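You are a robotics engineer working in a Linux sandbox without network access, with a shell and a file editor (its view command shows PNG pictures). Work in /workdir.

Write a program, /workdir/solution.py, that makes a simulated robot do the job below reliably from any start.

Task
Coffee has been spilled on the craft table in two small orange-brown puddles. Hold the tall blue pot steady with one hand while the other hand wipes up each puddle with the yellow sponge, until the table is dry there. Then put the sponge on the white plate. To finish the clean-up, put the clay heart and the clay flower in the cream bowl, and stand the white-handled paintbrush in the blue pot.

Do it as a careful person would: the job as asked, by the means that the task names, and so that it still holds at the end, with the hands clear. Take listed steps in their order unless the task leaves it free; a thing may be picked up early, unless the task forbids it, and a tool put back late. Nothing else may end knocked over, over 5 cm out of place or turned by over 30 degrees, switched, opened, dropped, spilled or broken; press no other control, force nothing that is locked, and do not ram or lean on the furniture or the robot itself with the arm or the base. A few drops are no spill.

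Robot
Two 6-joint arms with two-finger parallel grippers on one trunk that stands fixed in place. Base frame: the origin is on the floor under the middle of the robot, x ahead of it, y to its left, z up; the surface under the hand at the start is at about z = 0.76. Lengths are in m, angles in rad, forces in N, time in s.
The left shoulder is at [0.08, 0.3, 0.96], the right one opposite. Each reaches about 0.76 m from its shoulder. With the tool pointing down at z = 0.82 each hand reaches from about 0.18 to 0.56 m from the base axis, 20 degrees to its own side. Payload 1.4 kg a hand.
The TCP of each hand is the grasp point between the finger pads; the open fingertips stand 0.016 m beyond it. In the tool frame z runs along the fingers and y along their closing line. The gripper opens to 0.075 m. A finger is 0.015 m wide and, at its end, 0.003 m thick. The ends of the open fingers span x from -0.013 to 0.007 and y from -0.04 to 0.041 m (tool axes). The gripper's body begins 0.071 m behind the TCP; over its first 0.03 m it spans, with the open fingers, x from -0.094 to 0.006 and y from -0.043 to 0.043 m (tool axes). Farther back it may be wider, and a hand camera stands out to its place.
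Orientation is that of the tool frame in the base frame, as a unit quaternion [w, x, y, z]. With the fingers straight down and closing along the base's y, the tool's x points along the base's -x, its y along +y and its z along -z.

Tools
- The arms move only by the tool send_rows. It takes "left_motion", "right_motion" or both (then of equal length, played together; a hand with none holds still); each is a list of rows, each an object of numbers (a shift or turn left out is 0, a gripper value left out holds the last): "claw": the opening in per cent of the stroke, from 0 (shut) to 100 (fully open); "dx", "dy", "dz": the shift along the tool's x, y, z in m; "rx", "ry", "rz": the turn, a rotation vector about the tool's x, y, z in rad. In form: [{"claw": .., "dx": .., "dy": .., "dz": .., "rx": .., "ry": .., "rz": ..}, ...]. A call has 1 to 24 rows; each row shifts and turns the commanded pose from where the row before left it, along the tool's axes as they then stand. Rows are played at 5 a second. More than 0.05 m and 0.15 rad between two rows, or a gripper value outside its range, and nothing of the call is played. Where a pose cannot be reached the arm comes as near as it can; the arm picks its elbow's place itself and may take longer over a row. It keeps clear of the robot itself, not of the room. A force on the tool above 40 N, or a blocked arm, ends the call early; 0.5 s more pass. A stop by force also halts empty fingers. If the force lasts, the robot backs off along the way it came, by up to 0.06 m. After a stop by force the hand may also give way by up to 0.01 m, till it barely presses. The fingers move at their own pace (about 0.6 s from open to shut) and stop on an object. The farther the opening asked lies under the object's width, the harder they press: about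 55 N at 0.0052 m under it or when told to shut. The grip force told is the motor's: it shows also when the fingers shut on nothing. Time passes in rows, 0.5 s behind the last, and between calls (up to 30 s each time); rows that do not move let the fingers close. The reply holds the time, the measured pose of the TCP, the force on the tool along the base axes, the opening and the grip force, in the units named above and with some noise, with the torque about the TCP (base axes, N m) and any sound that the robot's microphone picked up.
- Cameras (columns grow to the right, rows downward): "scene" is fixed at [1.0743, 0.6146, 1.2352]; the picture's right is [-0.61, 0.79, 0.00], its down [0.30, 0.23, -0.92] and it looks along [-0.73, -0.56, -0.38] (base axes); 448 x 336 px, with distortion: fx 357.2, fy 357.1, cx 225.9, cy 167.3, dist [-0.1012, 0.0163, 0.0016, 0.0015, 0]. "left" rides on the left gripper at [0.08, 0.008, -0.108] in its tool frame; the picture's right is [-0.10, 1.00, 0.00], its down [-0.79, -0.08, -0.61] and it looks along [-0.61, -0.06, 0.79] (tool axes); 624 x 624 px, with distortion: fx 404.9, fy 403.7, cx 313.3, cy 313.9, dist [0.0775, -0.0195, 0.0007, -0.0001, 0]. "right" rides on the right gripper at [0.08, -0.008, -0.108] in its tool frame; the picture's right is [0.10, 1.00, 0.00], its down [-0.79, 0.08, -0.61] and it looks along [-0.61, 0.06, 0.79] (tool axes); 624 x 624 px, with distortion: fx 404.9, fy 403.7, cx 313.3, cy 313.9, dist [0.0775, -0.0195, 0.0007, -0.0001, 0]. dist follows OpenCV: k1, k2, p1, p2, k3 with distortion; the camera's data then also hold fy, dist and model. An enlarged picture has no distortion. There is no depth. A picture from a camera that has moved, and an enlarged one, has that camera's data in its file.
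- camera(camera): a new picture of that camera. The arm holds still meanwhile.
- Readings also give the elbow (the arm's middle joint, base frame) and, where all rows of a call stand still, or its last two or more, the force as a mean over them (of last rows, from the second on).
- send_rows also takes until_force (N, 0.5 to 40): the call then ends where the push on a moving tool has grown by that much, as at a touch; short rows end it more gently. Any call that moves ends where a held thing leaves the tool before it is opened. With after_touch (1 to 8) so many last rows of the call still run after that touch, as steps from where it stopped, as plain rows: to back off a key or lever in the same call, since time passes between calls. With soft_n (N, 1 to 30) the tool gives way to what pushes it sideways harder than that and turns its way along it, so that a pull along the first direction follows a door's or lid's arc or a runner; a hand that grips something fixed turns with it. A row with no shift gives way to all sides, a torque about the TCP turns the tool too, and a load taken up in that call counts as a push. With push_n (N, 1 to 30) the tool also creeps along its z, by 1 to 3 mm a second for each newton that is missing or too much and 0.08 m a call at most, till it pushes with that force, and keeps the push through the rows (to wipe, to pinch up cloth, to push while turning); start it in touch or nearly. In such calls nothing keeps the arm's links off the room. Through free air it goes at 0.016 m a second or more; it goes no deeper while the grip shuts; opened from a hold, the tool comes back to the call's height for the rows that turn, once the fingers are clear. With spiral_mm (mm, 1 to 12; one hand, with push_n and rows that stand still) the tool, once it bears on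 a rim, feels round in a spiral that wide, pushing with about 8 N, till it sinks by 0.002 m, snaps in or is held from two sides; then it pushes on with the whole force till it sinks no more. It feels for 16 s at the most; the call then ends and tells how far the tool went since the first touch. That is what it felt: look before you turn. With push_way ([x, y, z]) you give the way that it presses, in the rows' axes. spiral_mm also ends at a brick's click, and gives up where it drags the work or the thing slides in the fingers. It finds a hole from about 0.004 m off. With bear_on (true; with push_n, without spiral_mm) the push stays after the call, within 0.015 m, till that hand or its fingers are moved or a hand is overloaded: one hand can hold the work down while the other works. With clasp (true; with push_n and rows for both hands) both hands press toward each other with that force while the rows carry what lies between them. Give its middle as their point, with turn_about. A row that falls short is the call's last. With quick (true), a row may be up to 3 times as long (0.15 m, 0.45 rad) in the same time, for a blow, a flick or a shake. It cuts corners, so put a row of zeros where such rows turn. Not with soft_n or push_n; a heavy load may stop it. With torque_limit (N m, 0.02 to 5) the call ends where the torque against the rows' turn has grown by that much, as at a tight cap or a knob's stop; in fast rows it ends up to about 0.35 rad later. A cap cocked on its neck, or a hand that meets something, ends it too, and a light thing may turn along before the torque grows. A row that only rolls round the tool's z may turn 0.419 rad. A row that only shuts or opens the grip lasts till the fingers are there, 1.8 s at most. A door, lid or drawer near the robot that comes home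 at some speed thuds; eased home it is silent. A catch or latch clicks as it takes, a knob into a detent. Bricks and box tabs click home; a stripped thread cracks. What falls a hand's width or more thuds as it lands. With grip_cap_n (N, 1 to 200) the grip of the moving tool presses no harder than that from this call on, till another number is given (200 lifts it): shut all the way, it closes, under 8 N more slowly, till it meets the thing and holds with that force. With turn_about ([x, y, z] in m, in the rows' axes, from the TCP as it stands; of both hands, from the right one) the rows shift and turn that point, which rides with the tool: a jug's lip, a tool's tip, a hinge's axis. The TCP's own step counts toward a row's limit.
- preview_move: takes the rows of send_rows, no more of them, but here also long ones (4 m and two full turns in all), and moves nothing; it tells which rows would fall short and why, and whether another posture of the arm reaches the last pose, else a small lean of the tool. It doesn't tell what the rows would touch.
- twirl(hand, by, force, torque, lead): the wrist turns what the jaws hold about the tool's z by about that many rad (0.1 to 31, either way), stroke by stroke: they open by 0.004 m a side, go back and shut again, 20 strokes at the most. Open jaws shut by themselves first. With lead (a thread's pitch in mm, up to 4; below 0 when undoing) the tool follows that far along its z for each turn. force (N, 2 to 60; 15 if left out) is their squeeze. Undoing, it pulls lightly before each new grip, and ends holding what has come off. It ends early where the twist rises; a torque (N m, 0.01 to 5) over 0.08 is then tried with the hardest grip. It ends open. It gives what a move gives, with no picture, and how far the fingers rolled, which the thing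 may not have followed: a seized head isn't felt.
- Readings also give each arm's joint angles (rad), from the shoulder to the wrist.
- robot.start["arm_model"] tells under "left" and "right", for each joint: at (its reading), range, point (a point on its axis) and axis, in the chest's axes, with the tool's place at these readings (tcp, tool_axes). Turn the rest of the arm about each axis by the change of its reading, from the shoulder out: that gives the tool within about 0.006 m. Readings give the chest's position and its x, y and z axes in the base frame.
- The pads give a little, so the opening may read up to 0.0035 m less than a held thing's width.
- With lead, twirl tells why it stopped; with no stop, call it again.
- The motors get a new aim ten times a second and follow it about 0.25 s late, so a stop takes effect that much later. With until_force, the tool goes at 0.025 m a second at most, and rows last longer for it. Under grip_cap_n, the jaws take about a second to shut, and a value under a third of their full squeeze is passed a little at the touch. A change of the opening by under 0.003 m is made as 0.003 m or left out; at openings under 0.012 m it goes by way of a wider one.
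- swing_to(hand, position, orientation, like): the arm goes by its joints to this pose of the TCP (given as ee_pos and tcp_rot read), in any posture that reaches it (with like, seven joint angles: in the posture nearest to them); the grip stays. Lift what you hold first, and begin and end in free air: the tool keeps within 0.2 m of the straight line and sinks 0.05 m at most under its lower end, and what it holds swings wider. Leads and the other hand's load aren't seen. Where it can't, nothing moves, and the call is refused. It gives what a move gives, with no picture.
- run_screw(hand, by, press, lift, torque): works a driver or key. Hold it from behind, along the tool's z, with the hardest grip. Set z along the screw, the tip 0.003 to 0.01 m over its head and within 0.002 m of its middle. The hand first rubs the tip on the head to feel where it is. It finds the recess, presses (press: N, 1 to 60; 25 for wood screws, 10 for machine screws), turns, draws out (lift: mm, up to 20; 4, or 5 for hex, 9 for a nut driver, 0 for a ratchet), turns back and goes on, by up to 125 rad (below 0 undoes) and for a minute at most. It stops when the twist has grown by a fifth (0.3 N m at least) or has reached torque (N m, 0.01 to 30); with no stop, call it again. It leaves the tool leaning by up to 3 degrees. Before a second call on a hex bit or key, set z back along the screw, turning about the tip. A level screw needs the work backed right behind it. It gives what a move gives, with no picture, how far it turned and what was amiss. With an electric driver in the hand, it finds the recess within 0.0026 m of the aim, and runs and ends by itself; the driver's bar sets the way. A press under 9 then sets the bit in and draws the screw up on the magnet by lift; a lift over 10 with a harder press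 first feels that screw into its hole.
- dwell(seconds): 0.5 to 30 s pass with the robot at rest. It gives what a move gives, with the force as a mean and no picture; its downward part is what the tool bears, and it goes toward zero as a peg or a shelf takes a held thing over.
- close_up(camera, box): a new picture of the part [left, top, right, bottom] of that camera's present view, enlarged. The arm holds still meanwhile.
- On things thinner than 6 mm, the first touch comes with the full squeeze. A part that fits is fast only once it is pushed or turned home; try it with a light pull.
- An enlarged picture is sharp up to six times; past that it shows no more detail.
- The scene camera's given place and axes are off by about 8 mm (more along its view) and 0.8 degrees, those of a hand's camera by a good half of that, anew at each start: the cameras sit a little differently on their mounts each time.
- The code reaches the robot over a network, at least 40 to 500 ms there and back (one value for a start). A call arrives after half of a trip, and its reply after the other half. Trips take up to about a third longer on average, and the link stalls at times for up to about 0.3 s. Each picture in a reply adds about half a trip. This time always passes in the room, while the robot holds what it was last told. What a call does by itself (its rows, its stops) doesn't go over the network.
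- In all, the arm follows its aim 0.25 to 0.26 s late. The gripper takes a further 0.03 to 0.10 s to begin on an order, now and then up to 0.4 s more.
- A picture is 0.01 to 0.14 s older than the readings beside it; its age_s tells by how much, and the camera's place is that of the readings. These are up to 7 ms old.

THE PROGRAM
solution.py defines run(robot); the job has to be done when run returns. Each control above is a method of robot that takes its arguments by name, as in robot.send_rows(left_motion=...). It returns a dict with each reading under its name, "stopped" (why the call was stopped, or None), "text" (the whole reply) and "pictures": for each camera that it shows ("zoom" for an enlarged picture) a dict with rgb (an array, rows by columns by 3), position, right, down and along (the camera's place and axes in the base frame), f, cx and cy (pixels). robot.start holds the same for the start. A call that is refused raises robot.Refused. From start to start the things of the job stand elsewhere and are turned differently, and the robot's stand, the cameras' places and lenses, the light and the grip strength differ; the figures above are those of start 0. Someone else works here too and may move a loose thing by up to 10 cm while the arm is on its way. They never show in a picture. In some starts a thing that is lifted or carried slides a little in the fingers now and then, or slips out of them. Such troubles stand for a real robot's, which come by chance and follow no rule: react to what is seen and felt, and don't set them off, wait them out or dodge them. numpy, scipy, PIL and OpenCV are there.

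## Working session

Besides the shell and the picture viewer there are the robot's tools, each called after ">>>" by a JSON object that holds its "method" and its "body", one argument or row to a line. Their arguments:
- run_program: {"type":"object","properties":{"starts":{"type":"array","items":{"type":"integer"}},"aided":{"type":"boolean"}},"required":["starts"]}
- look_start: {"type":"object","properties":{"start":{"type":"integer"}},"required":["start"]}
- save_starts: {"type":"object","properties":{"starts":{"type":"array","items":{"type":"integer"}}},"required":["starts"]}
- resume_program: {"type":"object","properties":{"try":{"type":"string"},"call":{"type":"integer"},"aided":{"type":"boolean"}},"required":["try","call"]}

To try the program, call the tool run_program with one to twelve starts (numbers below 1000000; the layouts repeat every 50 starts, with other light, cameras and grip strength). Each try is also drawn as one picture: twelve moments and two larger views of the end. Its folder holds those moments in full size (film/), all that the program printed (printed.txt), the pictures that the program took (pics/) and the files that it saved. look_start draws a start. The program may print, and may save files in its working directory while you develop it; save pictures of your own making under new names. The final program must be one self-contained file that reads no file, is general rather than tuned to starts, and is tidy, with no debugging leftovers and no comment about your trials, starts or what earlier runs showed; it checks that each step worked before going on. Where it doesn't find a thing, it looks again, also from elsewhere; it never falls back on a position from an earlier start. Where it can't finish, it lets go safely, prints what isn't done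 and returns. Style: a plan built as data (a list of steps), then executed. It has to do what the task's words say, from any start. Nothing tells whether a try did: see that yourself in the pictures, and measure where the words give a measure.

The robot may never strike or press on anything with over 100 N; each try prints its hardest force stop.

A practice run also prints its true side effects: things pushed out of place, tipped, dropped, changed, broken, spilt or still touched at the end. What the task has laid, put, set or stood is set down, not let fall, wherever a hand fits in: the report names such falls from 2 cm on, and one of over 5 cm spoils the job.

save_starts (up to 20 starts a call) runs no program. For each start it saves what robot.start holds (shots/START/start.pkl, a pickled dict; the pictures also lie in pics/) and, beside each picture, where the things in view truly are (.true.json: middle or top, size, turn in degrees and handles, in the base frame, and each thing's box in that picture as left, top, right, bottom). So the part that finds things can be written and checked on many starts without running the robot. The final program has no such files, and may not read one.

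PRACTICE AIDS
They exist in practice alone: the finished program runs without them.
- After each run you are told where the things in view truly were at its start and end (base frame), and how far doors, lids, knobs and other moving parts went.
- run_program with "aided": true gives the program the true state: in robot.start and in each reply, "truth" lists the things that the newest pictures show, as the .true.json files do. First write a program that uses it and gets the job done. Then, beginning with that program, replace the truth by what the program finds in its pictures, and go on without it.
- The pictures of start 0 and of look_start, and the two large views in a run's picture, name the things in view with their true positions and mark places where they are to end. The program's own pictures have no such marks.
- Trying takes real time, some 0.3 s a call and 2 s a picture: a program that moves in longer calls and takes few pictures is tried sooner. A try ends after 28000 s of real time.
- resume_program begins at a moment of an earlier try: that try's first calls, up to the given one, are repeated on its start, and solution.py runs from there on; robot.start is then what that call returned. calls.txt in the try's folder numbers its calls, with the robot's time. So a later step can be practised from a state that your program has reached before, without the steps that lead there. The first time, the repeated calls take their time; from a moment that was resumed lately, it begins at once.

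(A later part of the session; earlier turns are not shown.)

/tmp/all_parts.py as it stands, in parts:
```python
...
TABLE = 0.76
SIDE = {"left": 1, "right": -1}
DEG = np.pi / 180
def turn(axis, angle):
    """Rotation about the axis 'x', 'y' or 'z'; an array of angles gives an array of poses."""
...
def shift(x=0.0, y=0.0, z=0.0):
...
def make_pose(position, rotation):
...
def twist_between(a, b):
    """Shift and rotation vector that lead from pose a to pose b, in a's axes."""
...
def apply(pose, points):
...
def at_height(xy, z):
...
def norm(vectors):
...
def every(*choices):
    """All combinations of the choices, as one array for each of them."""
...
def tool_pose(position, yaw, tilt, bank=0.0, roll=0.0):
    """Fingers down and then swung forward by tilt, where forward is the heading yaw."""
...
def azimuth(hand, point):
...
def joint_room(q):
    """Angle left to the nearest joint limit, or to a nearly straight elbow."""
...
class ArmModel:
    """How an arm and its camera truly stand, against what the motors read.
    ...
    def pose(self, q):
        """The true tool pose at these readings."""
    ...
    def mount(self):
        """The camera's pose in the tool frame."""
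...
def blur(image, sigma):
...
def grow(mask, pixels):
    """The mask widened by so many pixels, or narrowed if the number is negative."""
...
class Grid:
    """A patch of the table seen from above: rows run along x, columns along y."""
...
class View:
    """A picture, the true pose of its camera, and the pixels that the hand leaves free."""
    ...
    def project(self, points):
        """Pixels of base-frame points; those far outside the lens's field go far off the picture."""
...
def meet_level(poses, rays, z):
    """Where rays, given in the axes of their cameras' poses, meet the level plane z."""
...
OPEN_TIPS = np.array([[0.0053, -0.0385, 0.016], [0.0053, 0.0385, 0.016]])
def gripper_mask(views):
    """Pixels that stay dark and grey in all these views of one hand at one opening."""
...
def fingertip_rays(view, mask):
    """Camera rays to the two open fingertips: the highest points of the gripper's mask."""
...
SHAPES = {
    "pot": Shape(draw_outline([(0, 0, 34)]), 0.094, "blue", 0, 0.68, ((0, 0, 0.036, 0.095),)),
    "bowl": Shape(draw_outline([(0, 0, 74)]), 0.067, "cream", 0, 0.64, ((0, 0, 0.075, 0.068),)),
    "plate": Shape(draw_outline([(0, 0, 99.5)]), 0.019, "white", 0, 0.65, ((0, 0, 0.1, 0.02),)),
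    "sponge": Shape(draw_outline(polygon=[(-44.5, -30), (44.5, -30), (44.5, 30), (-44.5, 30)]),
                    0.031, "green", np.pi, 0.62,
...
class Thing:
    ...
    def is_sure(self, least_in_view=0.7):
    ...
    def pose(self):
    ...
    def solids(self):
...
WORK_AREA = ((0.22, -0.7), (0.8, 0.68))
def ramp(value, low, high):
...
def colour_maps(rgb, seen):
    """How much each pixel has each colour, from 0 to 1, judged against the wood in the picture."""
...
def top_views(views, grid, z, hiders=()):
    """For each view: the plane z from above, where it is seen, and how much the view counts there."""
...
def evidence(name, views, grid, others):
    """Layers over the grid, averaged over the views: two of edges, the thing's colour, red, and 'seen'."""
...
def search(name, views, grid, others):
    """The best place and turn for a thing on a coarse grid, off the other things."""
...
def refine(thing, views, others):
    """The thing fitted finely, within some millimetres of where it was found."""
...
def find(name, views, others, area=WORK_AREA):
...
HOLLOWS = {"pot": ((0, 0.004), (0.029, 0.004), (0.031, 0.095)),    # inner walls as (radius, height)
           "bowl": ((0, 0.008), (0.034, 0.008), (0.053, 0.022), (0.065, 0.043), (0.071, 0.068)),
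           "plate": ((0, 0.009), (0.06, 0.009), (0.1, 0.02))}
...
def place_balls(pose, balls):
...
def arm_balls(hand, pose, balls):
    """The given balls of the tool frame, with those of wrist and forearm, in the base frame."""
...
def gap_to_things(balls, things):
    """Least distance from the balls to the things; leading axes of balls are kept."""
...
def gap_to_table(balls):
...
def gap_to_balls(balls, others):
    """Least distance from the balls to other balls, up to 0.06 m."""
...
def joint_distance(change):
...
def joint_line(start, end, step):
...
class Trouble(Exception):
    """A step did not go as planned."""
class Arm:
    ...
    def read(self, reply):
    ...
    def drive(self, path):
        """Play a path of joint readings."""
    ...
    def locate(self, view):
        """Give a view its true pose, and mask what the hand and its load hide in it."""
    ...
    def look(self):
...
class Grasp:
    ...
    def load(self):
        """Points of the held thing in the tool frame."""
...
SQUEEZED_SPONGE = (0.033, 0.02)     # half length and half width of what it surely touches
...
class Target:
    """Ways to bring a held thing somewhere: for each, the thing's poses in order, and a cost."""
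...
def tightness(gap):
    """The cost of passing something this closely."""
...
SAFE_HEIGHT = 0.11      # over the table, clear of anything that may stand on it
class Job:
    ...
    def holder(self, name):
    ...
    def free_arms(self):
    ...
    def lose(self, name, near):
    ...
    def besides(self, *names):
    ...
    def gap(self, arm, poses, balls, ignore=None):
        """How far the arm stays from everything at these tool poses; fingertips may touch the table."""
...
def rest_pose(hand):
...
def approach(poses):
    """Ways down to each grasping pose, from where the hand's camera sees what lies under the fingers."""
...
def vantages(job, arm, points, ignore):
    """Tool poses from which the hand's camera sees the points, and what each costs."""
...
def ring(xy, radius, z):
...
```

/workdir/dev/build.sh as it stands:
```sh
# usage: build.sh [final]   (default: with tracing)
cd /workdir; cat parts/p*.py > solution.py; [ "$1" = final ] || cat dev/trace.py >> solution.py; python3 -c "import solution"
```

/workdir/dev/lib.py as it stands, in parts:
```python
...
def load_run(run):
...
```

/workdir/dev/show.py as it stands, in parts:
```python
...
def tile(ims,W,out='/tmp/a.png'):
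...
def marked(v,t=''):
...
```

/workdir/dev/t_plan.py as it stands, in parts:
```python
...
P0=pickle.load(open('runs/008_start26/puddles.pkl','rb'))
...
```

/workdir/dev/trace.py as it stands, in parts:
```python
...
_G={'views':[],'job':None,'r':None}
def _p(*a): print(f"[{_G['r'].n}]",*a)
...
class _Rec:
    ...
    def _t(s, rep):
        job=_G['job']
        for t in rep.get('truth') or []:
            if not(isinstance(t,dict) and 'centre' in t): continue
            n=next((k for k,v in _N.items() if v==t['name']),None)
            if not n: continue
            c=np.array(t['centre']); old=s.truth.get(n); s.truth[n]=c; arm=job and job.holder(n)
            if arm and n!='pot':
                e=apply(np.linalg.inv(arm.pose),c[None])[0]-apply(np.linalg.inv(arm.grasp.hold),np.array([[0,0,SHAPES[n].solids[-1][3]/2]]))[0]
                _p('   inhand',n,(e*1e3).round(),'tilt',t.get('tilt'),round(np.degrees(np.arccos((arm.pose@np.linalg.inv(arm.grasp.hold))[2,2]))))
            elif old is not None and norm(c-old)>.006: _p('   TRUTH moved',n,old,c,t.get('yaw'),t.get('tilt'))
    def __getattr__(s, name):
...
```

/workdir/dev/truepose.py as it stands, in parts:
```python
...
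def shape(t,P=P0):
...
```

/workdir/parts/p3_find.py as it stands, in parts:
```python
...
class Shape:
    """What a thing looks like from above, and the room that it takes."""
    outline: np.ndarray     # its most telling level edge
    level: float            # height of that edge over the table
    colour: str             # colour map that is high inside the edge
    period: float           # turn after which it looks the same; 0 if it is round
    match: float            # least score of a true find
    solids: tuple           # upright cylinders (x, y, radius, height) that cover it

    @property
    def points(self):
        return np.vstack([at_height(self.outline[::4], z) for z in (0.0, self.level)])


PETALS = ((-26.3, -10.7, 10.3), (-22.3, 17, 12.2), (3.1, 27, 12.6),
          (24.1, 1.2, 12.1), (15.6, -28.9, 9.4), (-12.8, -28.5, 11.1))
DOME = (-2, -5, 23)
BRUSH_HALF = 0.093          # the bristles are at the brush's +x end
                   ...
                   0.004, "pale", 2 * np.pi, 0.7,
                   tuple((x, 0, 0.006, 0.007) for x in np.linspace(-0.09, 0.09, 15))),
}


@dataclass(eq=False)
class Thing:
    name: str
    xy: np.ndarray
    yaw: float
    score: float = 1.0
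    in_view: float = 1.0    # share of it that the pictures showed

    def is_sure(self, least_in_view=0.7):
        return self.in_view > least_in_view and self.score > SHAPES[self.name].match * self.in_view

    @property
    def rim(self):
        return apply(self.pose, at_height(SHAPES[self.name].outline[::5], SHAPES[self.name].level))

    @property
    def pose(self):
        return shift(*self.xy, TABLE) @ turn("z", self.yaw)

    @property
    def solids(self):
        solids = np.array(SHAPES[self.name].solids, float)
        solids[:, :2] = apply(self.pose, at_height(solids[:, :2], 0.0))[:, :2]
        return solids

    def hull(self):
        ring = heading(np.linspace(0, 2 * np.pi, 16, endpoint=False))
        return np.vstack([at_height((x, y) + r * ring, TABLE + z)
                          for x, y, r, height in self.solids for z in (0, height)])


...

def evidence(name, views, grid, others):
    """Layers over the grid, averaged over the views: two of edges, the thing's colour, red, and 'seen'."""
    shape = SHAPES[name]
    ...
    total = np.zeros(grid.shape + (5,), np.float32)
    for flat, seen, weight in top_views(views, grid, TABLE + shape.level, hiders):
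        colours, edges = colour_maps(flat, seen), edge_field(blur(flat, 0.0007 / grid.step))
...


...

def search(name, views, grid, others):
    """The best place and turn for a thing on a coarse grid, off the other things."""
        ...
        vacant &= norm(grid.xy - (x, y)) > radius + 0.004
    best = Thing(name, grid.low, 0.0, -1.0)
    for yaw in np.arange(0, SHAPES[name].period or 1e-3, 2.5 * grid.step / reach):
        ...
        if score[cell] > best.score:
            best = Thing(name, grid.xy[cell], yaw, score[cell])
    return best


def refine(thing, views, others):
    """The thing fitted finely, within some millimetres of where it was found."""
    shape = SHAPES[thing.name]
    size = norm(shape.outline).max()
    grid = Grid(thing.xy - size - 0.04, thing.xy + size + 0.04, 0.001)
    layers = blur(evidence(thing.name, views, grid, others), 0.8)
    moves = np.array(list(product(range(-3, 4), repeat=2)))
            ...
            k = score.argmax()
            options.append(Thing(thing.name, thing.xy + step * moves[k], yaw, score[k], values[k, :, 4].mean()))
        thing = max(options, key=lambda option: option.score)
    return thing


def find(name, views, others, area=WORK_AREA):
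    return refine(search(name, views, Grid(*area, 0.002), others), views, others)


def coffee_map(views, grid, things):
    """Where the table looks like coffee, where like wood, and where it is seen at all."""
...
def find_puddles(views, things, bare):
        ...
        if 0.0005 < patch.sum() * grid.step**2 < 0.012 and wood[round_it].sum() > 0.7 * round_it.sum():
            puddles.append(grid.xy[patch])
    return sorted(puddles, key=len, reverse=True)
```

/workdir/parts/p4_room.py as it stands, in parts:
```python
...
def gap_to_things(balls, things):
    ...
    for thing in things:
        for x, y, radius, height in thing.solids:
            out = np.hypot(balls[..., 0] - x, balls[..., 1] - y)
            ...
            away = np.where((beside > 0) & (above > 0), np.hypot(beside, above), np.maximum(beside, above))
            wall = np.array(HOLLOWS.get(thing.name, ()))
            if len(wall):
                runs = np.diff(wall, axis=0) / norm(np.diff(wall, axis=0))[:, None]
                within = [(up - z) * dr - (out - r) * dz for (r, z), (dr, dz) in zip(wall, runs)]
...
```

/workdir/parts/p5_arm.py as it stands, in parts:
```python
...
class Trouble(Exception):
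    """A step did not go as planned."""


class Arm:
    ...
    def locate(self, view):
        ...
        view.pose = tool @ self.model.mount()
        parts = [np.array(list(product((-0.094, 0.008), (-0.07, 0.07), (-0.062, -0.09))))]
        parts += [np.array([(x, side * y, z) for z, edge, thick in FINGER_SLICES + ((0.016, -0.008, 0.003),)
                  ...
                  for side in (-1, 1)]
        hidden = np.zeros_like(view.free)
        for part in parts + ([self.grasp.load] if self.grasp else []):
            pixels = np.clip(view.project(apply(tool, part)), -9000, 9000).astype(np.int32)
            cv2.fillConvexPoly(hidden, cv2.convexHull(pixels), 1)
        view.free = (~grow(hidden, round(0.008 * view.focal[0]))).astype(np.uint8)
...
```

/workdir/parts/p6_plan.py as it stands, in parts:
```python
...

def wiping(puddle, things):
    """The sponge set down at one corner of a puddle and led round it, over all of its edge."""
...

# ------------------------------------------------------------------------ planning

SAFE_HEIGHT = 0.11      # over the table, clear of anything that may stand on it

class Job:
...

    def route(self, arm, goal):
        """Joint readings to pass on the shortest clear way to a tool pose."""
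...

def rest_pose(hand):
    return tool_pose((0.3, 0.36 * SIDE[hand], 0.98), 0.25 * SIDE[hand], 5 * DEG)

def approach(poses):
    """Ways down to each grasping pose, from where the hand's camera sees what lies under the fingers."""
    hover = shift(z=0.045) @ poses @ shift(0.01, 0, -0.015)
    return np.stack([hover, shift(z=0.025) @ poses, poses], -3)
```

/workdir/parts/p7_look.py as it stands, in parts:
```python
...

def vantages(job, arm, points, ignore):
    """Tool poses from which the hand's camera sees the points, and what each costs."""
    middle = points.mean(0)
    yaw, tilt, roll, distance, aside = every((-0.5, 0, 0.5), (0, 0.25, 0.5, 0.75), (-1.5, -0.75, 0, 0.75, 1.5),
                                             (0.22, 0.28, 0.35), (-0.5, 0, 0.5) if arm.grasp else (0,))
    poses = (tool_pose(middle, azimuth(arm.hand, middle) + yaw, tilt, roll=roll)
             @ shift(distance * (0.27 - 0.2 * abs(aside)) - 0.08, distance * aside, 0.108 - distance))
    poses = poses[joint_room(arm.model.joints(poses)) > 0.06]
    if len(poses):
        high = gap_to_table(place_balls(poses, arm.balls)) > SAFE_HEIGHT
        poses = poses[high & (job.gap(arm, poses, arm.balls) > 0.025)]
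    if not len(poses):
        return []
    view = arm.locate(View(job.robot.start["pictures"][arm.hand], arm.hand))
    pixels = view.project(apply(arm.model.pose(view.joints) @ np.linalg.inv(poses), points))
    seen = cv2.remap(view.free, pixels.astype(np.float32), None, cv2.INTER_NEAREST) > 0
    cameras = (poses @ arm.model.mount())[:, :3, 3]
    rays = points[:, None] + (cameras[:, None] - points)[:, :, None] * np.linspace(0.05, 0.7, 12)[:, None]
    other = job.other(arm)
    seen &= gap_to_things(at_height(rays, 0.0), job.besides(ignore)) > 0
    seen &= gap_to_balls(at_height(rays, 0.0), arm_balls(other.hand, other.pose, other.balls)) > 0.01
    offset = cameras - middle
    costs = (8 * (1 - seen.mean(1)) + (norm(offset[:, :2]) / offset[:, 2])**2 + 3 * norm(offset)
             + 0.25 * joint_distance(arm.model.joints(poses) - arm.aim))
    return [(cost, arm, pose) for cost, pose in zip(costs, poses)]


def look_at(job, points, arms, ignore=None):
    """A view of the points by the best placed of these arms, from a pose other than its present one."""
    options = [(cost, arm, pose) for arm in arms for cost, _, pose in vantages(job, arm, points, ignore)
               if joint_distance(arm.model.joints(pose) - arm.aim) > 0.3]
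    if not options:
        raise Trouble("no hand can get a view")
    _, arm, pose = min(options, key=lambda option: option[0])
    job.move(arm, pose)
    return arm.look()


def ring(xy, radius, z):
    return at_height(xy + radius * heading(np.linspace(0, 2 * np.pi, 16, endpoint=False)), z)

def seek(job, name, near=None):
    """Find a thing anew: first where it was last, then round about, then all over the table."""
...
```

```bash
cd /workdir && python3 - <<'E'
s=open('dev/trace.py').read()
a=s.index("                e=apply(np.linalg"); b=s.index("            elif old is not None")
s=s[:a]+'''                if arm.hand+'_ee_pos' not in rep: continue
                import copy; arm=copy.copy(arm); arm.read(rep)
                e=apply(np.linalg.inv(arm.pose),c[None])[0]-apply(np.linalg.inv(arm.grasp.hold),np.array([[0,0,SHAPES[n].solids[-1][3]/2]]))[0]
                if norm(e-_G.get(('e',n),1))>.004:
                    _G['e',n]=e; _p('   inhand',n,(e*1e3).round(),'tilt',t.get('tilt'),round(np.degrees(np.arccos((arm.pose@np.linalg.inv(arm.grasp.hold))[2,2]))),'w',arm.opening,'at',c)
'''+s[b:]
open('dev/trace.py','w').write(s)
E
grep -v inhand runs/012_start5/trace.txt | tail -n +22 | head -24; python3 - <<'E'
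import sys; sys.path.insert(0,'/workdir/dev')
from show import *
a=load_run('runs/012_start1'); b=load_run('runs/012_start5')
tile([marked(a['by'][30])]+[marked(v) for v in b['views'] if v.n],370)
E
```

```text
[67] STEP let go of the pot
[71] STEP put the sponge on the plate
[76]    see plate(0.463,0.297,0) s0.75 v0.28
[83] STEP put the clay heart in the bowl
[83] grasp heart right w53 tilt30 c2.2 [ 0.011 -0.001]
[86]    see heart(0.633,-0.276,179) s0.90 v1.00
[93]    held w53.5 F32.1
[96]    see bowl(0.559,-0.510,0) s0.88 v0.67
[100]    TRUTH moved heart [ 0.566 -0.508  0.779] [ 0.563 -0.506  0.774] -179.0 0
[102] STEP put the clay flower in the bowl
[102] grasp flower right w52 tilt35 c1.3 [ 0.015 -0.011]
[103]    TRUTH moved flower [ 0.601 -0.165  0.777] [ 0.578 -0.114  0.777] 79.0 0
[105]    see flower(0.586,-0.158,72) s0.10 v1.00
put the clay flower in the bowl: the flower is not where it was
[107]    see flower(0.575,-0.113,80) s0.75 v1.00
[107] grasp flower right w51 tilt25 c1.1 [-0.011  0.026]
[109]    see flower(0.575,-0.113,82) s0.68 v1.00
[114]    held w53.0 F41.1
[118]    see bowl(0.556,-0.509,0) s0.84 v0.58
[124] STEP stand the paintbrush in the pot
stand the paintbrush in the pot: there is no way to grasp the brush
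stand the paintbrush in the pot: there is no way to grasp the brush
stand the paintbrush in the pot: there is no way to grasp the brush
stand the paintbrush in the pot: there is no way to grasp the brush
```

View /tmp/a.png

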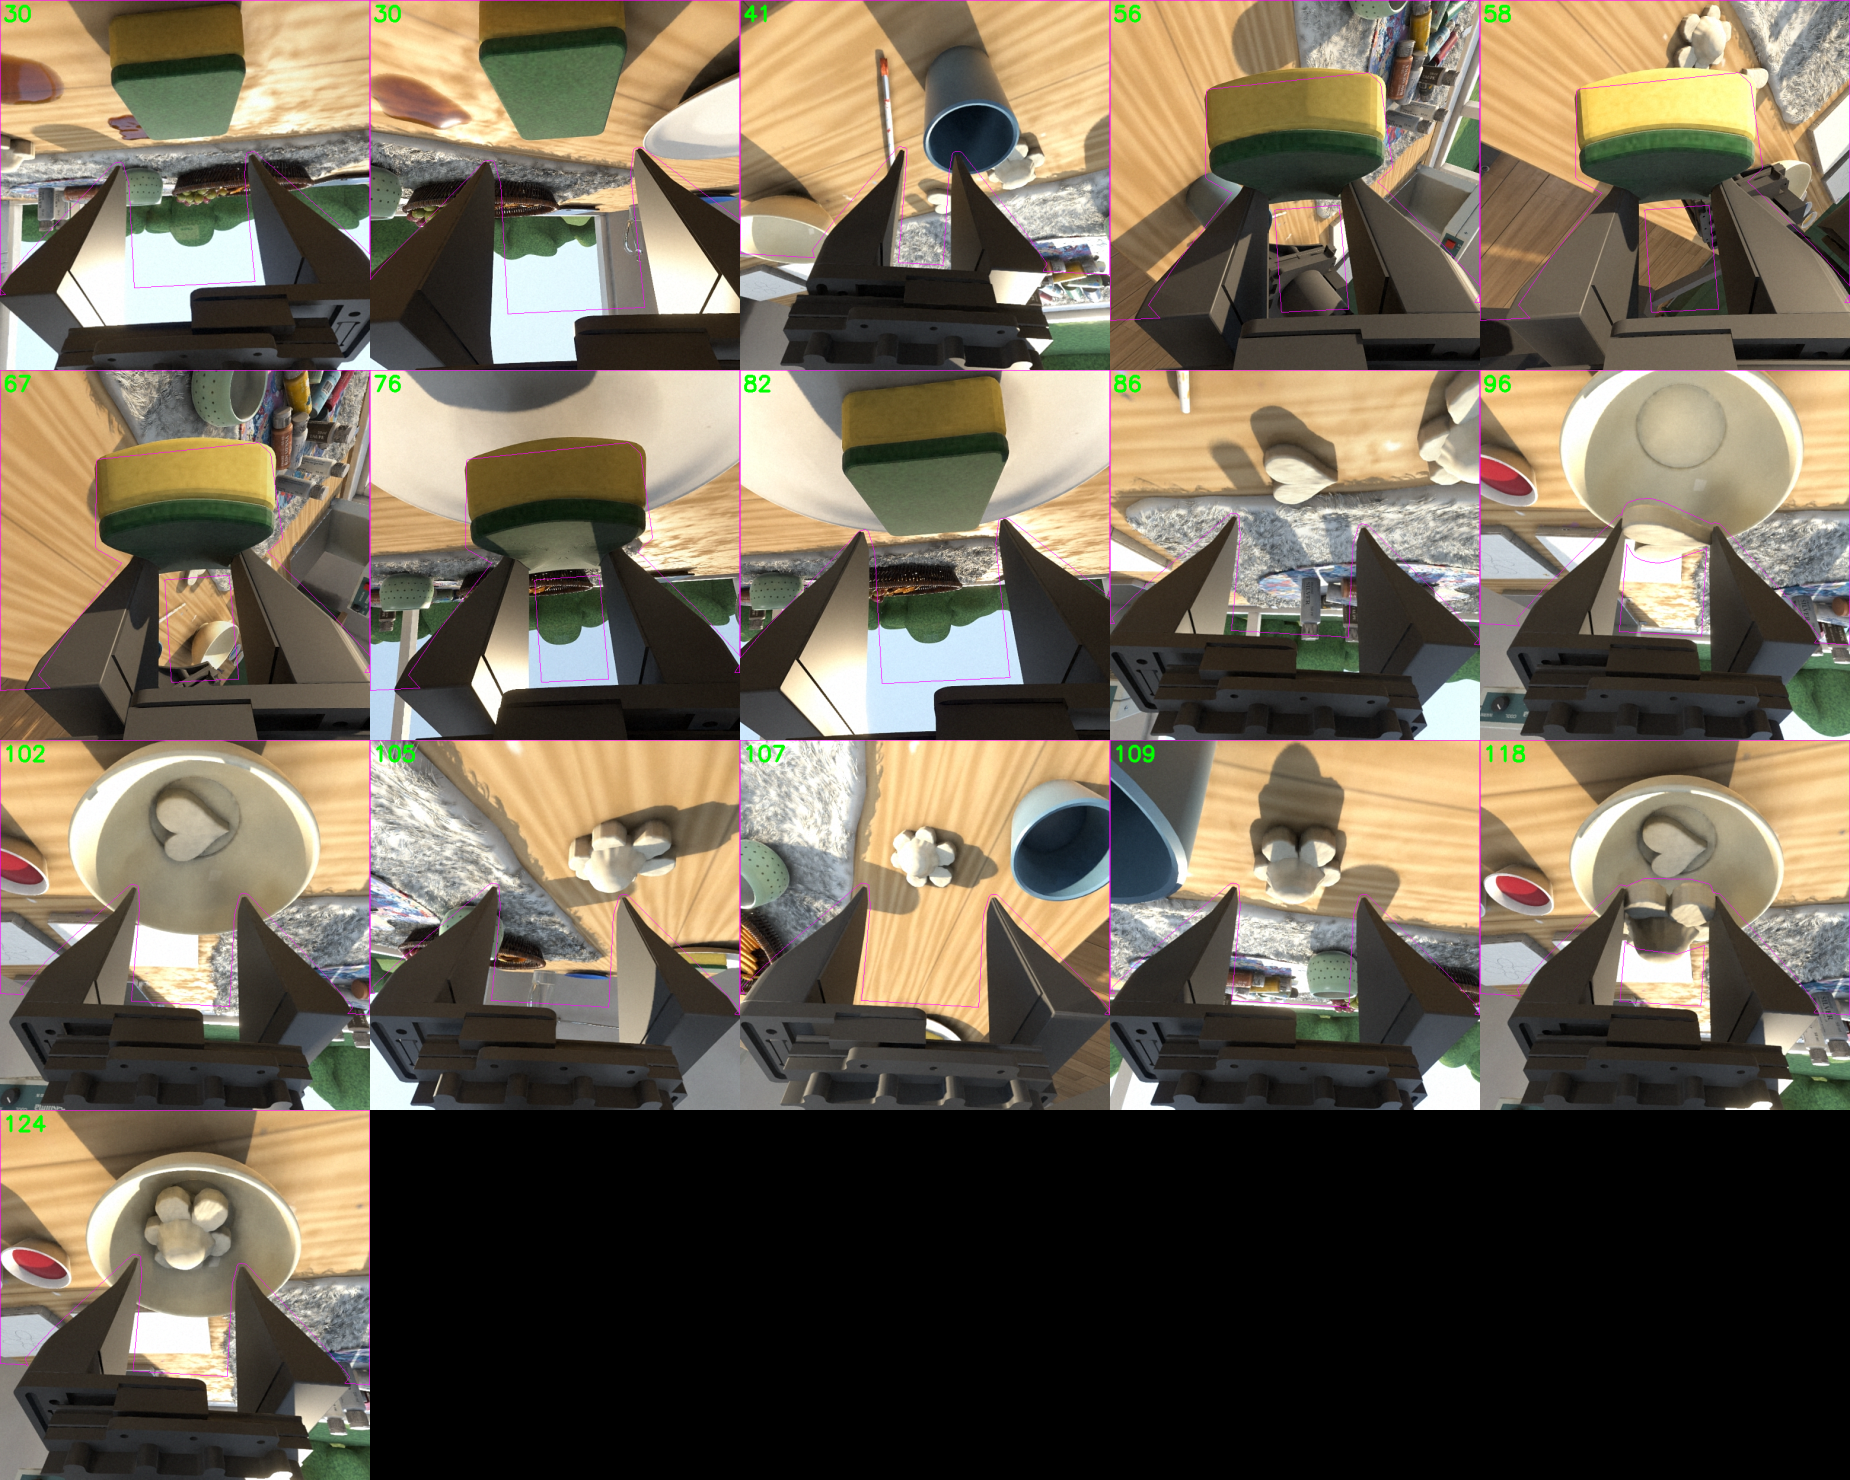

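```bash
cd /workdir && cat > /tmp/t.py <<'E'
import sys; sys.path.insert(0,'/workdir/dev')
from show import *
from t_plan import *
L=pickle.load(open('runs/011_start26/log.pkl','rb')); cal=pickle.load(open('runs/008_start26/cal.pkl','rb'))
m=ArmModel('left',cal['left']); C=[]
for k,p in((24,0),(29,0),(41,1),(46,1),(54,1)):
    v=View(L[k][2]['pictures']['left'],'left'); v.pose=m.pose(v.joints)@m.mount(); C.append((v,P0[p]))
b=load_run('runs/012_start5'); C+=[(b['by'][56],b['puddles'][0]),(b['by'][67],b['puddles'][1])]
R=[[],[],[]]
for v,p in C:
    g=Grid(p.mean(0)-.06,p.mean(0)+.06,.001); flat,seen,w=next(top_views([v],g,TABLE))
    r,gr,bl=np.moveaxis(np.log(flat+6),-1,0); warm=r-gr; cool=bl-gr
    im=flat[...,::-1].astype(np.uint8).copy(); cv2.drawContours(im,cv2.findContours((cKDTree(p).query(g.xy)[0]<.002).astype(np.uint8),0,1)[0],-1,(255,0,0),1)
    R[0].append(im); R[1].append(cv2.applyColorMap(np.clip(128+(warm-np.median(warm))*640,0,255).astype(np.uint8),2)*seen[...,None]); R[2].append(cv2.applyColorMap(np.clip(128-(cool-np.median(cool))*320,0,255).astype(np.uint8),2)*seen[...,None])
tile(sum(R,[]),270)
for s in range(0,40,4):
    d=pickle.load(open(f'shots/{s}/start.pkl','rb')); print([(round(d['pictures'][h]['f']),d['pictures'][h]['rgb'].shape[0]) for h in SIDE],end=' ')
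E
python3 /tmp/t.py
```

```text
[(405, 624), (405, 624)] [(405, 624), (405, 624)] [(405, 624), (405, 624)] [(405, 624), (405, 624)] [(405, 624), (405, 624)] [(405, 624), (405, 624)] [(405, 624), (405, 624)] [(405, 624), (405, 624)] [(405, 624), (405, 624)] [(405, 624), (405, 624)] 
```

View /tmp/a.png

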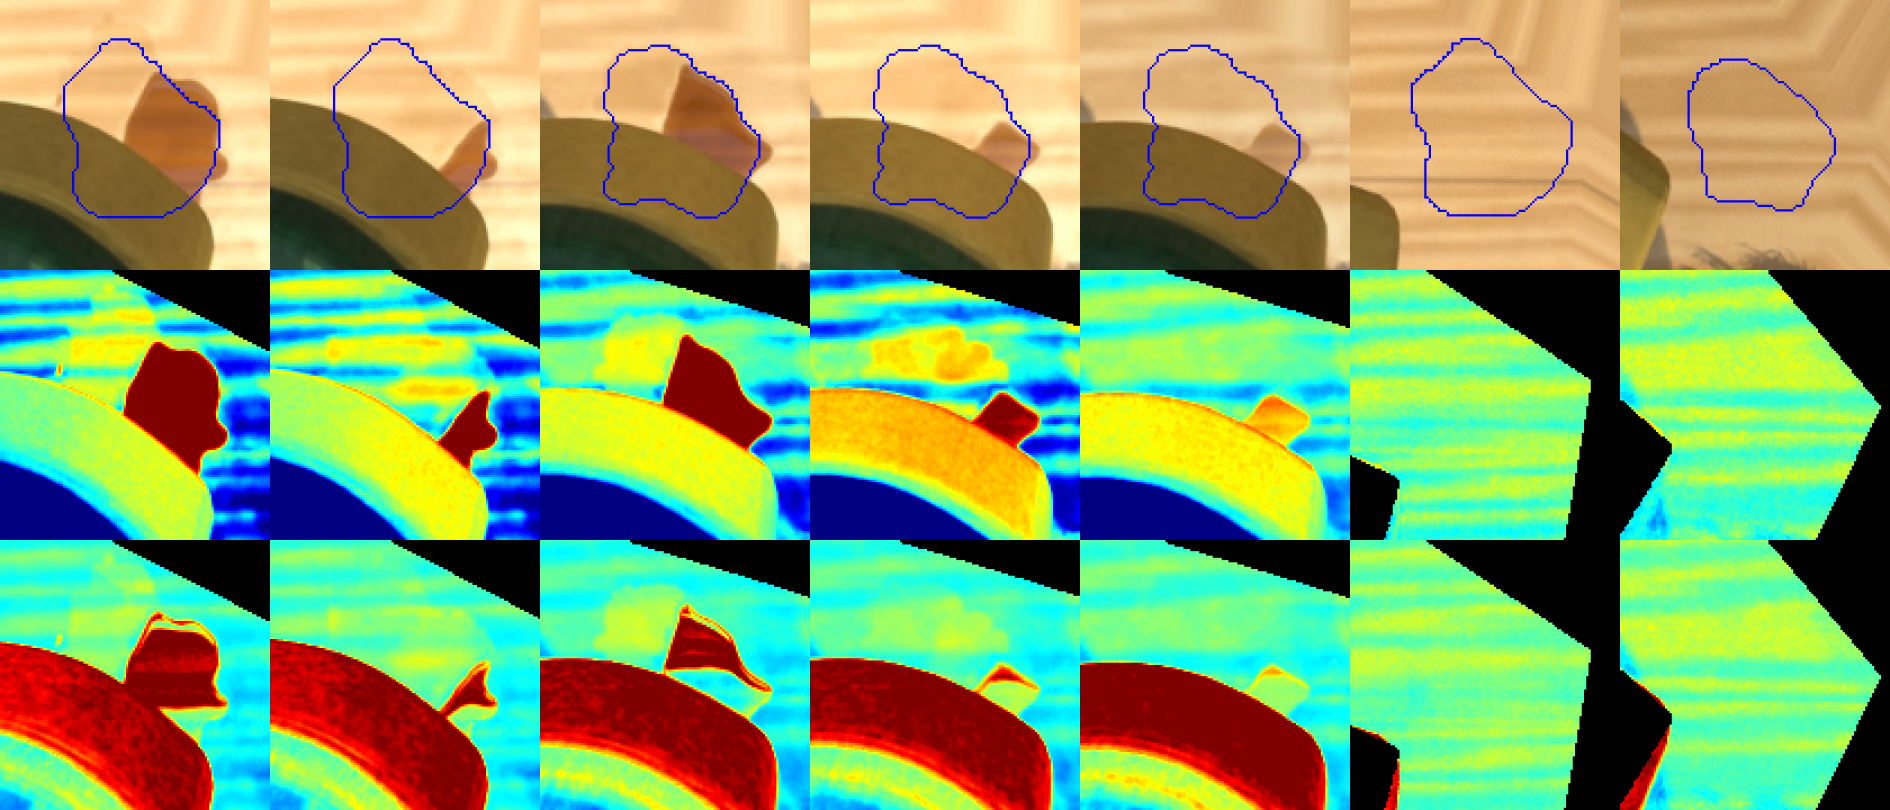

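```bash
cd /workdir && cat > dev/ed.py <<'E'
import glob
def F(n): return glob.glob(f'/workdir/parts/p{n}_*.py')[0]
def sub(n,a,b):
    s=open(F(n)).read(); assert a in s,(n,a); open(F(n),'w').write(s.replace(a,b))
def span(n,a,b,new):
    "replace from the start of a up to (not including) b; b=None: to the end"
    s=open(F(n)).read(); i=s.index(a); j=s.index(b,i+1) if b else len(s); open(F(n),'w').write(s[:i]+new+s[j:])
E
cd dev; python3 - <<'E'
from ed import *
# ---- p3
span(3,'@dataclass(eq=False)\nclass Thing','    def is_sure','''@dataclass(eq=False)
class Thing:
    name: str
    xy: np.ndarray
    yaw: float
    base: float = 0.0       # height of its underside over the table
    score: float = 1.0
    in_view: float = 1.0    # share of it that the pictures showed

''')
span(3,'    def is_sure','    @property\n    def rim','''    def is_sure(self, least_in_view=0.7, strictness=1.0):
        return self.in_view > least_in_view and self.score > strictness * SHAPES[self.name].match * self.in_view

''')
sub(3,'return shift(*self.xy, TABLE) @','return shift(*self.xy, TABLE + self.base) @')
sub(3,'''[:, :2]
        return solids''','''[:, :2]
        return solids + (0, 0, 0, self.base)''')
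sub(3,'''    @property
    def points(self):
        return np.vstack([at_height(self.outline[::4], z) for z in (0.0, self.level)])
''','''    @property
    def size(self):
        return norm(self.outline).max()

    @property
    def points(self):
        return np.vstack([at_height(self.outline[::3], 0.0), at_height(self.outline[1::3], self.level)])
''')
sub(3,'def evidence(name, views, grid, others):','def evidence(name, views, grid, others, base):')
sub(3,'TABLE + shape.level, hiders)','TABLE + base + shape.level, hiders)')
sub(3,'def search(name, views, grid, others):','def search(name, views, grid, others, base):')
sub(3,'evidence(name, views, grid, others)\n','evidence(name, views, grid, others, base)\n')
sub(3,'Thing(name, grid.low, 0.0, -1.0)','Thing(name, grid.low, 0.0, base, -1.0)')
sub(3,'yaw, score[cell])','yaw, base, score[cell])')
sub(3,'grid, others), 0.8)','grid, others, thing.base), 0.8)')
sub(3,'options.append(Thing(thing.name, thing.xy + step * moves[k], yaw, score[k], values[k, :, 4].mean()))','options.append(replace(thing, xy=thing.xy + step * moves[k], yaw=yaw, score=score[k],\n                                   in_view=values[k, :, 4].mean()))')
sub(3,'''    shape = SHAPES[thing.name]
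    size = norm(shape.outline).max()
''','''    shape, size = SHAPES[thing.name], SHAPES[thing.name].size
''')
span(3,'def find(name','def coffee_map','''def find(name, views, others, area=WORK_AREA, base=0.0):
    return refine(search(name, views, Grid(*area, 0.002), others, base), views, others)


def brush_scores(view, poses):
    """How well a view shows the brush at each of these poses in space: a light shaft with a red tip."""
    red, green, blue = np.moveaxis(np.log(blur(view.rgb, 0.8) + 6), -1, 0)
    layers = np.dstack([green + blue, red - green, view.free])

    def ridge(layer, start, end):
        axis = apply(poses, np.linspace((start, 0, 0.004), (end, 0, 0.004), 3 + round((end - start) / 0.005)))
        aside = np.cross(poses[:, None, :3, 0], axis - view.pose[:3, 3])
        aside *= 0.007 / norm(aside)[..., None]
        left, middle, right = (cv2.remap(layers, view.project(axis + k * aside).astype(np.float32), None,
                                         cv2.INTER_LINEAR) for k in (-1, 0, 1))
        return (ramp((middle - np.maximum(left, right))[..., layer], 0.03, 0.35) * (middle[..., 2] > 0.99)).mean(1)

    return (0.6 * ridge(0, -0.09, 0.05) + 0.4 * ridge(1, 0.079, 0.09)
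            - 0.15 * ridge(1, 0.064, 0.073) - 0.15 * ridge(1, 0.096, 0.105))


''')
sub(3,'puddles.append(grid.xy[patch])','puddles.append(grid.xy[patch | grow(patch, 5) & ~seen])')
s=open(F(3)).read().rstrip()+'''


def stain_map(view, grid, things, dry):
    """How much warmer in colour each cell is than the dry wood beside it, and where that is seen."""
    for flat, seen, _ in top_views([view], grid, TABLE, things):
        warm = np.log((flat[..., 0] + 6) / (flat[..., 1] + 6))
        wood = dry & (colour_maps(flat, seen)["wood"] > 0.5)
        if wood.sum() > 300:
            return (warm - np.percentile(warm[wood], 90)) * seen, seen
    return np.zeros(grid.shape), np.zeros(grid.shape, bool)


'''
open(F(3),'w').write(s)
sub(3,'''np.linspace(-0.09, 0.09, 15))),
}''','''np.linspace(-0.09, 0.09, 15))),
}
STANDING_BRUSH = (0, 0, 0.068, 0.175)       # the room over the pot that it may lean into''')
sub(3,'''    in_view: float = 1.0    # share of it that the pictures showed
''','''    in_view: float = 1.0    # share of it that the pictures showed
    contents: tuple = ()    # solids of what has been put in it
''')
sub(3,'np.array(SHAPES[self.name].solids, float)','np.array(SHAPES[self.name].solids + self.contents, float)')
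# ---- p4
sub(4,'for x, y, radius, height in thing.solids:','for k, (x, y, radius, height) in enumerate(thing.solids):')
sub(4,'''            wall = np.array(HOLLOWS.get(thing.name, ()))
            if len(wall):
''','''            if k == 0 and thing.name in HOLLOWS:
                wall = np.array(HOLLOWS[thing.name])
''')
# ---- p5
sub(5,'''    """A step did not go as planned."""
''','''    """A step did not go as planned, and may be tried again."""


class Stuck(Exception):
    """A step cannot be done."""
''')
sub(5,'(-0.07, 0.07), (-0.062, -0.09)','(-0.075, 0.075), (-0.056, -0.09)')
sub(5,'''        for part in parts + ([self.grasp.load] if self.grasp else []):
''','''        if self.grasp:
            parts.append(1.15 * self.grasp.load)
        for part in parts:
''')
sub(5,'''        hidden = np.zeros_like(view.free)
        if self.grasp:
            parts.append(1.15 * self.grasp.load)
''','''        if self.grasp:
            parts.append(1.15 * self.grasp.load)
        hidden = np.zeros_like(view.free)
''')
# ---- p6
span(6,'def wiping','# ------------------------------------------------------------------------ planning','''def gap_of_thing(name, poses, things):
    return gap_to_things(at_height(apply(poses, SHAPES[name].points), 0.0), things)


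def wiping(puddle, things):
    """The sponge set down at one corner of a puddle and led round it, over all of its edge."""
    ways, costs = [], []
    for yaw, (margin, cost) in product(np.arange(0, 360, 10) * DEG, ((0.012, 0), (0.004, 0.6), (-0.004, 1.5))):
        local = puddle @ turn("z", yaw)[:2, :2]
        spare = SQUEEZED_SPONGE - np.ptp(local, axis=0) / 2
        half = np.maximum(-spare, 0.008) + margin
        for ahead in {0.0, max(spare[0] - 0.005, 0.0)}:     # a small stain may also go under one end
            middle = (local.min(0) + local.max(0)) / 2 - (ahead, 0)
            corners = middle + half * [(-1, -1), (-1, -1), (-1, 1), (1, 1), (1, -1)]
            ways.append(turn("z", yaw) @ shift(*corners.T, TABLE + np.r_[0.03, np.zeros(4)]))
            costs.append(cost + 10 * ahead)
    ways = np.array(ways)
    return Target(ways, costs + tightness(gap_of_thing("sponge", ways, things).min(1) + 0.004))


''')
span(6,'    def route(','def rest_pose','''    def room_for(self, name, poses):
        """How much bare, dry table a thing has round it at each of these poses."""
        points = apply(poses, SHAPES[name].points)
        room = [gap_of_thing(name, poses, self.besides(name)),
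                points[..., 0].min(-1) - self.bare[0], self.bare[1] + 0.01 - points[..., 0].max(-1)]
        return np.min(room + [cKDTree(wet).query(points[..., :2])[0].min(-1) for wet in self.puddles], 0)

    def route(self, arm, goal, height):
        """Joint readings to pass on the shortest clear way to a tool pose, at this height if possible."""
        balls, ends = arm.balls, np.array([arm.aim, arm.model.joints(goal)])

        def room_at(joints):
            poses = arm.model.pose(joints)
            return poses[:, :3, 3], self.gap(arm, poses, balls), gap_to_table(place_balls(poses, balls))

        def detours(pose):
            up, back, tilt = every((0.035, 0.07, 0.11, 0.16), (0, 0.03, 0.08), (0, 0.35))
            frame = shift(*pose[:3, 3]) @ turn("z", azimuth(arm.hand, pose[:3, 3]))
            joints = arm.model.joints(frame @ shift(-back, 0, up) @ turn("y", -tilt) @ np.linalg.inv(frame) @ pose)
            return list(joints[joint_room(joints) > 0.03])

        @lru_cache(None)
        def leg(a, b):
            """The least gap and height between two nodes; near the ends, less is asked for."""
            places, gaps, heights = room_at(joint_line(nodes[a], nodes[b], 0.05))
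            away = places[:, None] - end_places
            tight = gaps < (end_gaps - 0.002 + 0.15 * norm(away)).min(1)
            low = heights < (end_heights - 0.004 + 0.7 * norm(away[..., :2])).min(1)
            return gaps[tight].min(initial=1), heights[low].min(initial=1)

        end_places, end_gaps, end_heights = room_at(ends)
        outward = [ends[0], *detours(arm.model.pose(ends[0])), arm.model.joints(rest_pose(arm.hand))]
        nodes = outward + detours(goal) + [ends[1]]
        routes = [(0, a, b, len(nodes) - 1) for a in range(len(outward)) for b in range(len(outward), len(nodes))]
        routes.sort(key=lambda route: joint_distance(np.diff([nodes[k] for k in route], axis=0)).sum())
        for needed, route in product(((0.028, height), (0.015, height), (0.015, 0.02), (0.006, 0.01)), routes):
            if all(np.greater(leg(a, b), needed).all() for a, b in (route[:2], route[2:], route[1:3])):
                return [nodes[k] for k in sorted(set(route))]
        raise Trouble(f"the {arm.hand} arm has no clear way")

    def move(self, arm, goal):
        corners = self.route(arm, goal, 0.03 if arm is self.holder("sponge") else SAFE_HEIGHT)
        step = 0.08 if arm.grasp else 0.12
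        arm.drive(np.vstack([[*joint_line(a, b, step), b] for a, b in zip(corners, corners[1:])]))


''')
sub(6,'SAFE_HEIGHT = 0.11 ','SAFE_HEIGHT = 0.105')
span(6,'def approach',None,'''def approach(poses):
    """Ways down to each grasping pose, from where the hand's camera sees what lies under the fingers."""
    slant = np.maximum(-poses[..., 2, 0], 0)
    hover = shift(z=0.045 + 0.05 * slant) @ poses @ shift(0.012 + 0.025 * slant, 0, -0.012)
    return np.stack([hover, shift(z=0.025) @ poses, poses], -3)


''')
# ---- p7
span(7,'def vantages','def ring','''def vantages(job, arm, points, ignore):
    """Tool poses from which the hand's camera sees the points: for each, its cost, the arm and the pose."""
    middle, other = points.mean(0), job.other(arm)
    yaw, tilt, roll, distance, aside = every((-0.5, 0, 0.5), (0, 0.25, 0.5, 0.75, 1), (-1.5, -0.75, 0, 0.75, 1.5),
                                             (0.22, 0.28, 0.35, 0.45), (-0.5, 0, 0.5) if arm.grasp else (0,))
    poses = (tool_pose(middle, azimuth(arm.hand, middle) + yaw, tilt, roll=roll)
             @ shift(distance * (0.3 - 0.2 * abs(aside)) - 0.08, distance * aside, 0.108 - distance))
    joints = arm.model.joints(poses)
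    travel = joint_distance(joints - arm.aim)
    usable = ((joint_room(joints) > 0.06) & (travel > 0.3) & (job.gap(arm, poses, arm.balls) > 0.03)
              & (gap_to_table(place_balls(poses, arm.balls)) > SAFE_HEIGHT))
    if not usable.any():
        return []
    poses, travel = poses[usable], travel[usable]
    view = arm.locate(View(job.robot.start["pictures"][arm.hand], arm.hand))
    pixels = view.project(apply(arm.model.pose(view.joints) @ np.linalg.inv(poses), points))
    seen = cv2.remap(view.free, pixels.astype(np.float32), None, cv2.INTER_NEAREST) > 0
    cameras = (poses @ arm.model.mount())[:, :3, 3]
    rays = at_height(points[:, None] + (cameras[:, None] - points)[:, :, None] * np.linspace([0.08], [0.7], 12), 0.0)
    seen &= gap_to_things(rays, job.besides(ignore)) > 0
    seen &= gap_to_balls(rays, arm_balls(other.hand, other.pose, other.balls)) > 0.008
    offset = cameras - middle
    costs = 8 * (1 - seen.mean(1)) + (norm(offset[:, :2]) / offset[:, 2])**2 + 3 * norm(offset) + 0.25 * travel
    return [(cost, arm, pose) for cost, pose in zip(costs, poses)]


def look_at(job, points, arms, ignore=None):
    """A view of the points by the best placed of these arms, from a pose other than its present one."""
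    options = [option for arm in arms for option in vantages(job, arm, points, ignore)]
    if not options:
        raise Trouble("no hand can get a view")
    _, arm, pose = min(options, key=lambda option: option[0])
    job.move(arm, pose)
    return arm.look()


''')
span(7,'def seek',None,'''def locate(job, name):
    """A thing's place; if that is not known, it is sought where it was last, round about, and all over."""
    if name in job.things:
        return job.things[name]
    shape, near = SHAPES[name], job.lost[name]
    others = job.besides(*["plate"] * (name == "sponge"))
    across = sorted(np.arange(-0.5, 0.55, 0.2), key=lambda y: abs(y - near[1]))
    for place in [near, near, *ring(near, 0.1, 0)[::4, :2], *((np.mean(job.bare), y) for y in across)]:
        place = np.clip(place, *WORK_AREA)
        for _ in range(2):
            view = look_at(job, ring(place, shape.size + 0.025, TABLE + shape.level), job.free_arms())
            thing = find(name, [view], others, (place - 0.24, place + 0.24))
            if thing.is_sure(0.97 if name == "brush" else 0.75):
                if "plate" in job.things and norm(thing.xy - job.things["plate"].xy) < SHAPES["plate"].size:
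                    thing.base = HOLLOWS["plate"][0][1]
                del job.lost[name]
                job.things[name] = thing
                return thing
            if not thing.is_sure(0.5, 0.8):
                break
            place = thing.xy            # a likely but unsure find gets a look of its own
    raise Stuck(f"the {name} is nowhere to be seen")


def confirm(job, name, view, least_in_view=0.45):
    """Take a thing's exact place from a close view; Trouble if it is not where it was."""
    known, others, reach = job.things[name], job.besides(name), SHAPES[name].size + 0.1
    here = refine(known, [view], others)
    best = find(name, [view], others, (known.xy - reach, known.xy + reach), known.base)
    elsewhere = best.is_sure(least_in_view) and best.score > here.score + 0.08 and norm(best.xy - here.xy) > 0.006
    if elsewhere or not here.is_sure(least_in_view, 0.8):
        job.lose(name, best.xy if elsewhere else known.xy)
        raise Trouble(f"the {name} is not seen where it was")
    job.things[name] = here
    return here


def wet_points(job, puddle, faintest):
    """The points in and round a puddle that still look stained, or that could not be seen."""
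    grid = Grid(puddle.min(0) - 0.06, puddle.max(0) + 0.06, 0.001)
    away = cKDTree(puddle).query(grid.xy)[0]
    unseen, stained = away < 0.003, np.zeros(grid.shape, bool)
    for _ in range(4):
        wanted = grid.xy[grow(unseen, 8)]
        view = look_at(job, at_height(wanted[::1 + len(wanted) // 40], TABLE), job.free_arms())
        stain, seen = stain_map(view, grid, job.besides(), away > 0.008)
        stained |= grow(stain > faintest, -2) & (away < 0.015)
        unseen &= ~seen
        if not unseen.any():
            break
    return grid.xy[stained | unseen]


''')
E
cat > /tmp/t.py <<'E'
import sys; sys.path.insert(0,'/workdir/dev')
from show import *
b=load_run('runs/012_start5'); g=b['survey'][:3]; m=gripper_mask(g); r=fingertip_rays(g[0],m)
print(meet_level(ArmModel('left').mount(),r,.016)-OPEN_TIPS[:,:2],g[0].focal)
tile([marked(v) for v in g],400)
bowl=np.array([.559,-.51])
for n in(96,102,118,124):
    for name,base in(('heart',.008),('flower',.02)): t=find(name,[b['by'][n]],[],(bowl-.08,bowl+.08),base); print(n,name,round(t.score,2),t.xy-bowl)
E
cd ..; python3 /tmp/t.py
```

```text
[[ 0.0016 -0.0033]
 [ 0.0016  0.0107]] [404.9 403.7]
96 heart 0.43 [-0.001   0.0574]
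96 flower 0.34 [ 0.0232 -0.0082]
102 heart 0.77 [-0.0004  0.0026]
102 flower 0.39 [-0.0112  0.0174]
118 heart 0.82 [-0.001   0.0016]
118 flower 0.45 [-0.016   0.0172]
124 heart 0.62 [-0.0014 -0.0008]
124 flower 0.49 [ 0.001  -0.0008]
```

View /tmp/a.png

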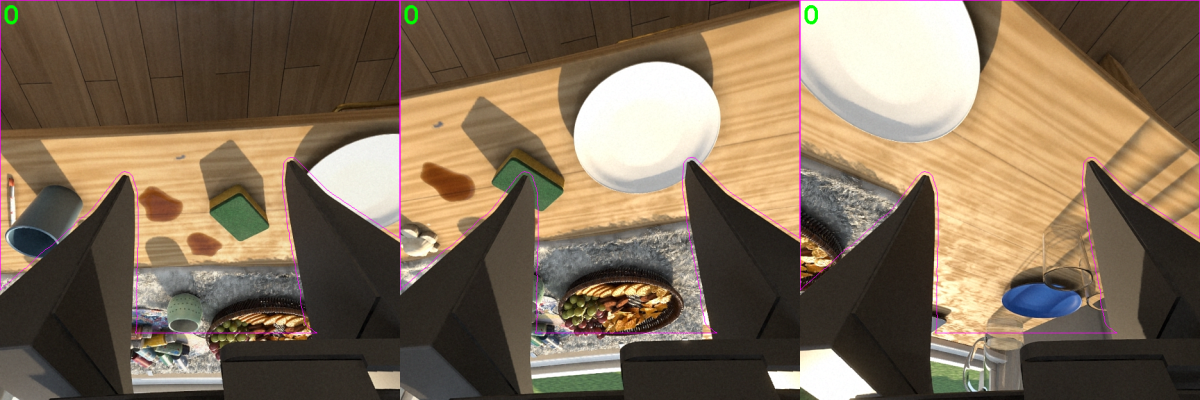

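```bash
cd /workdir && cat > /tmp/t.py <<'E'
import sys; sys.path.insert(0,'/workdir/dev')
from show import *
M=[];Fs=[];ims=[]
for s in range(40):
    d=pickle.load(open(f'shots/{s}/start.pkl','rb'))
    for h in SIDE:
        w,x,y,z=d[h+'_tcp_rot']; T=make_pose(d[h+'_ee_pos'],Rotation.from_quat([x,y,z,w])); v=View(d['pictures'][h],h)
        M.append(twist_between(T@ArmModel(h).mount(),v.pose)); Fs.append([*v.focal,*v.centre])
        if s<16: ims.append(v.rgb[...,::-1])
print(abs(np.array(M)).max(0),np.ptp(Fs,axis=0))
for r in('012_start5','012_start1'):
    for h,v in load_run('runs/'+r)['cal'].items(): print(r,h,np.round(v[:6]/DEG,1),np.round(v[10:13]*1e3,1),np.round(v[13:16]/DEG,1),np.round(v[16:]*1e3,1))
for run in sorted(glob.glob('runs/008_*')): print(run[9:],[np.round(v[10:13]*1e3).tolist() for v in pickle.load(open(run+'/cal.pkl','rb')).values()],end=' ')
tile(ims,235)
E
python3 /tmp/t.py
```

```text
[0.0015 0.0013 0.0042 0.0043 0.0034 0.0025] [0. 0. 0. 0.]
012_start5 left [-0.3 -0.1 -0.  -1.8  0.  -2.1] [-8.5 -4.9 15.5] [-0.  -0.2  0. ] [-4.7  5.   3.7]
012_start5 right [ 0.3 -0.1 -0.   2.7  2.5  0.4] [-1.3 -1.6 -1.9] [-0.1 -0.5  0.2] [10.   5.6  6.4]
012_start1 left [-0.1 -0.2 -0.  -2.7  0.2 -2.5] [0.8 0.3 3.6] [-0.1 -0.4 -0.2] [-11.6   4.    6. ]
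012_start1 right [ 0.1 -0.1  0.   4.6  1.5 -0.1] [-4.2 -2.2  9.7] [-0.5 -0.5 -0.2] [21.7  5.4  4.4]
start0 [[-6.0, -3.0, 6.0], [5.0, -4.0, 4.0]] start13 [[1.0, -2.0, 3.0], [-6.0, 4.0, 9.0]] start16 [[-0.0, 0.0, 2.0], [-2.0, -2.0, 3.0]] start22 [[3.0, 2.0, -4.0], [1.0, 4.0, -1.0]] start26 [[0.0, 1.0, 1.0], [-1.0, -1.0, -5.0]] start28 [[3.0, -0.0, 8.0], [4.0, -1.0, -4.0]] start3 [[2.0, 5.0, 1.0], [-3.0, 7.0, 8.0]] start34 [[-7.0, 0.0, 0.0], [4.0, -2.0, -3.0]] start38 [[-2.0, -7.0, -1.0], [3.0, -1.0, -7.0]] start4 [[3.0, 1.0, -2.0], [7.0, -3.0, 3.0]] start6 [[1.0, -2.0, -1.0], [5.0, 2.0, 0.0]] start8 [[0.0, -3.0, 3.0], [-1.0, -2.0, 6.0]] 
```

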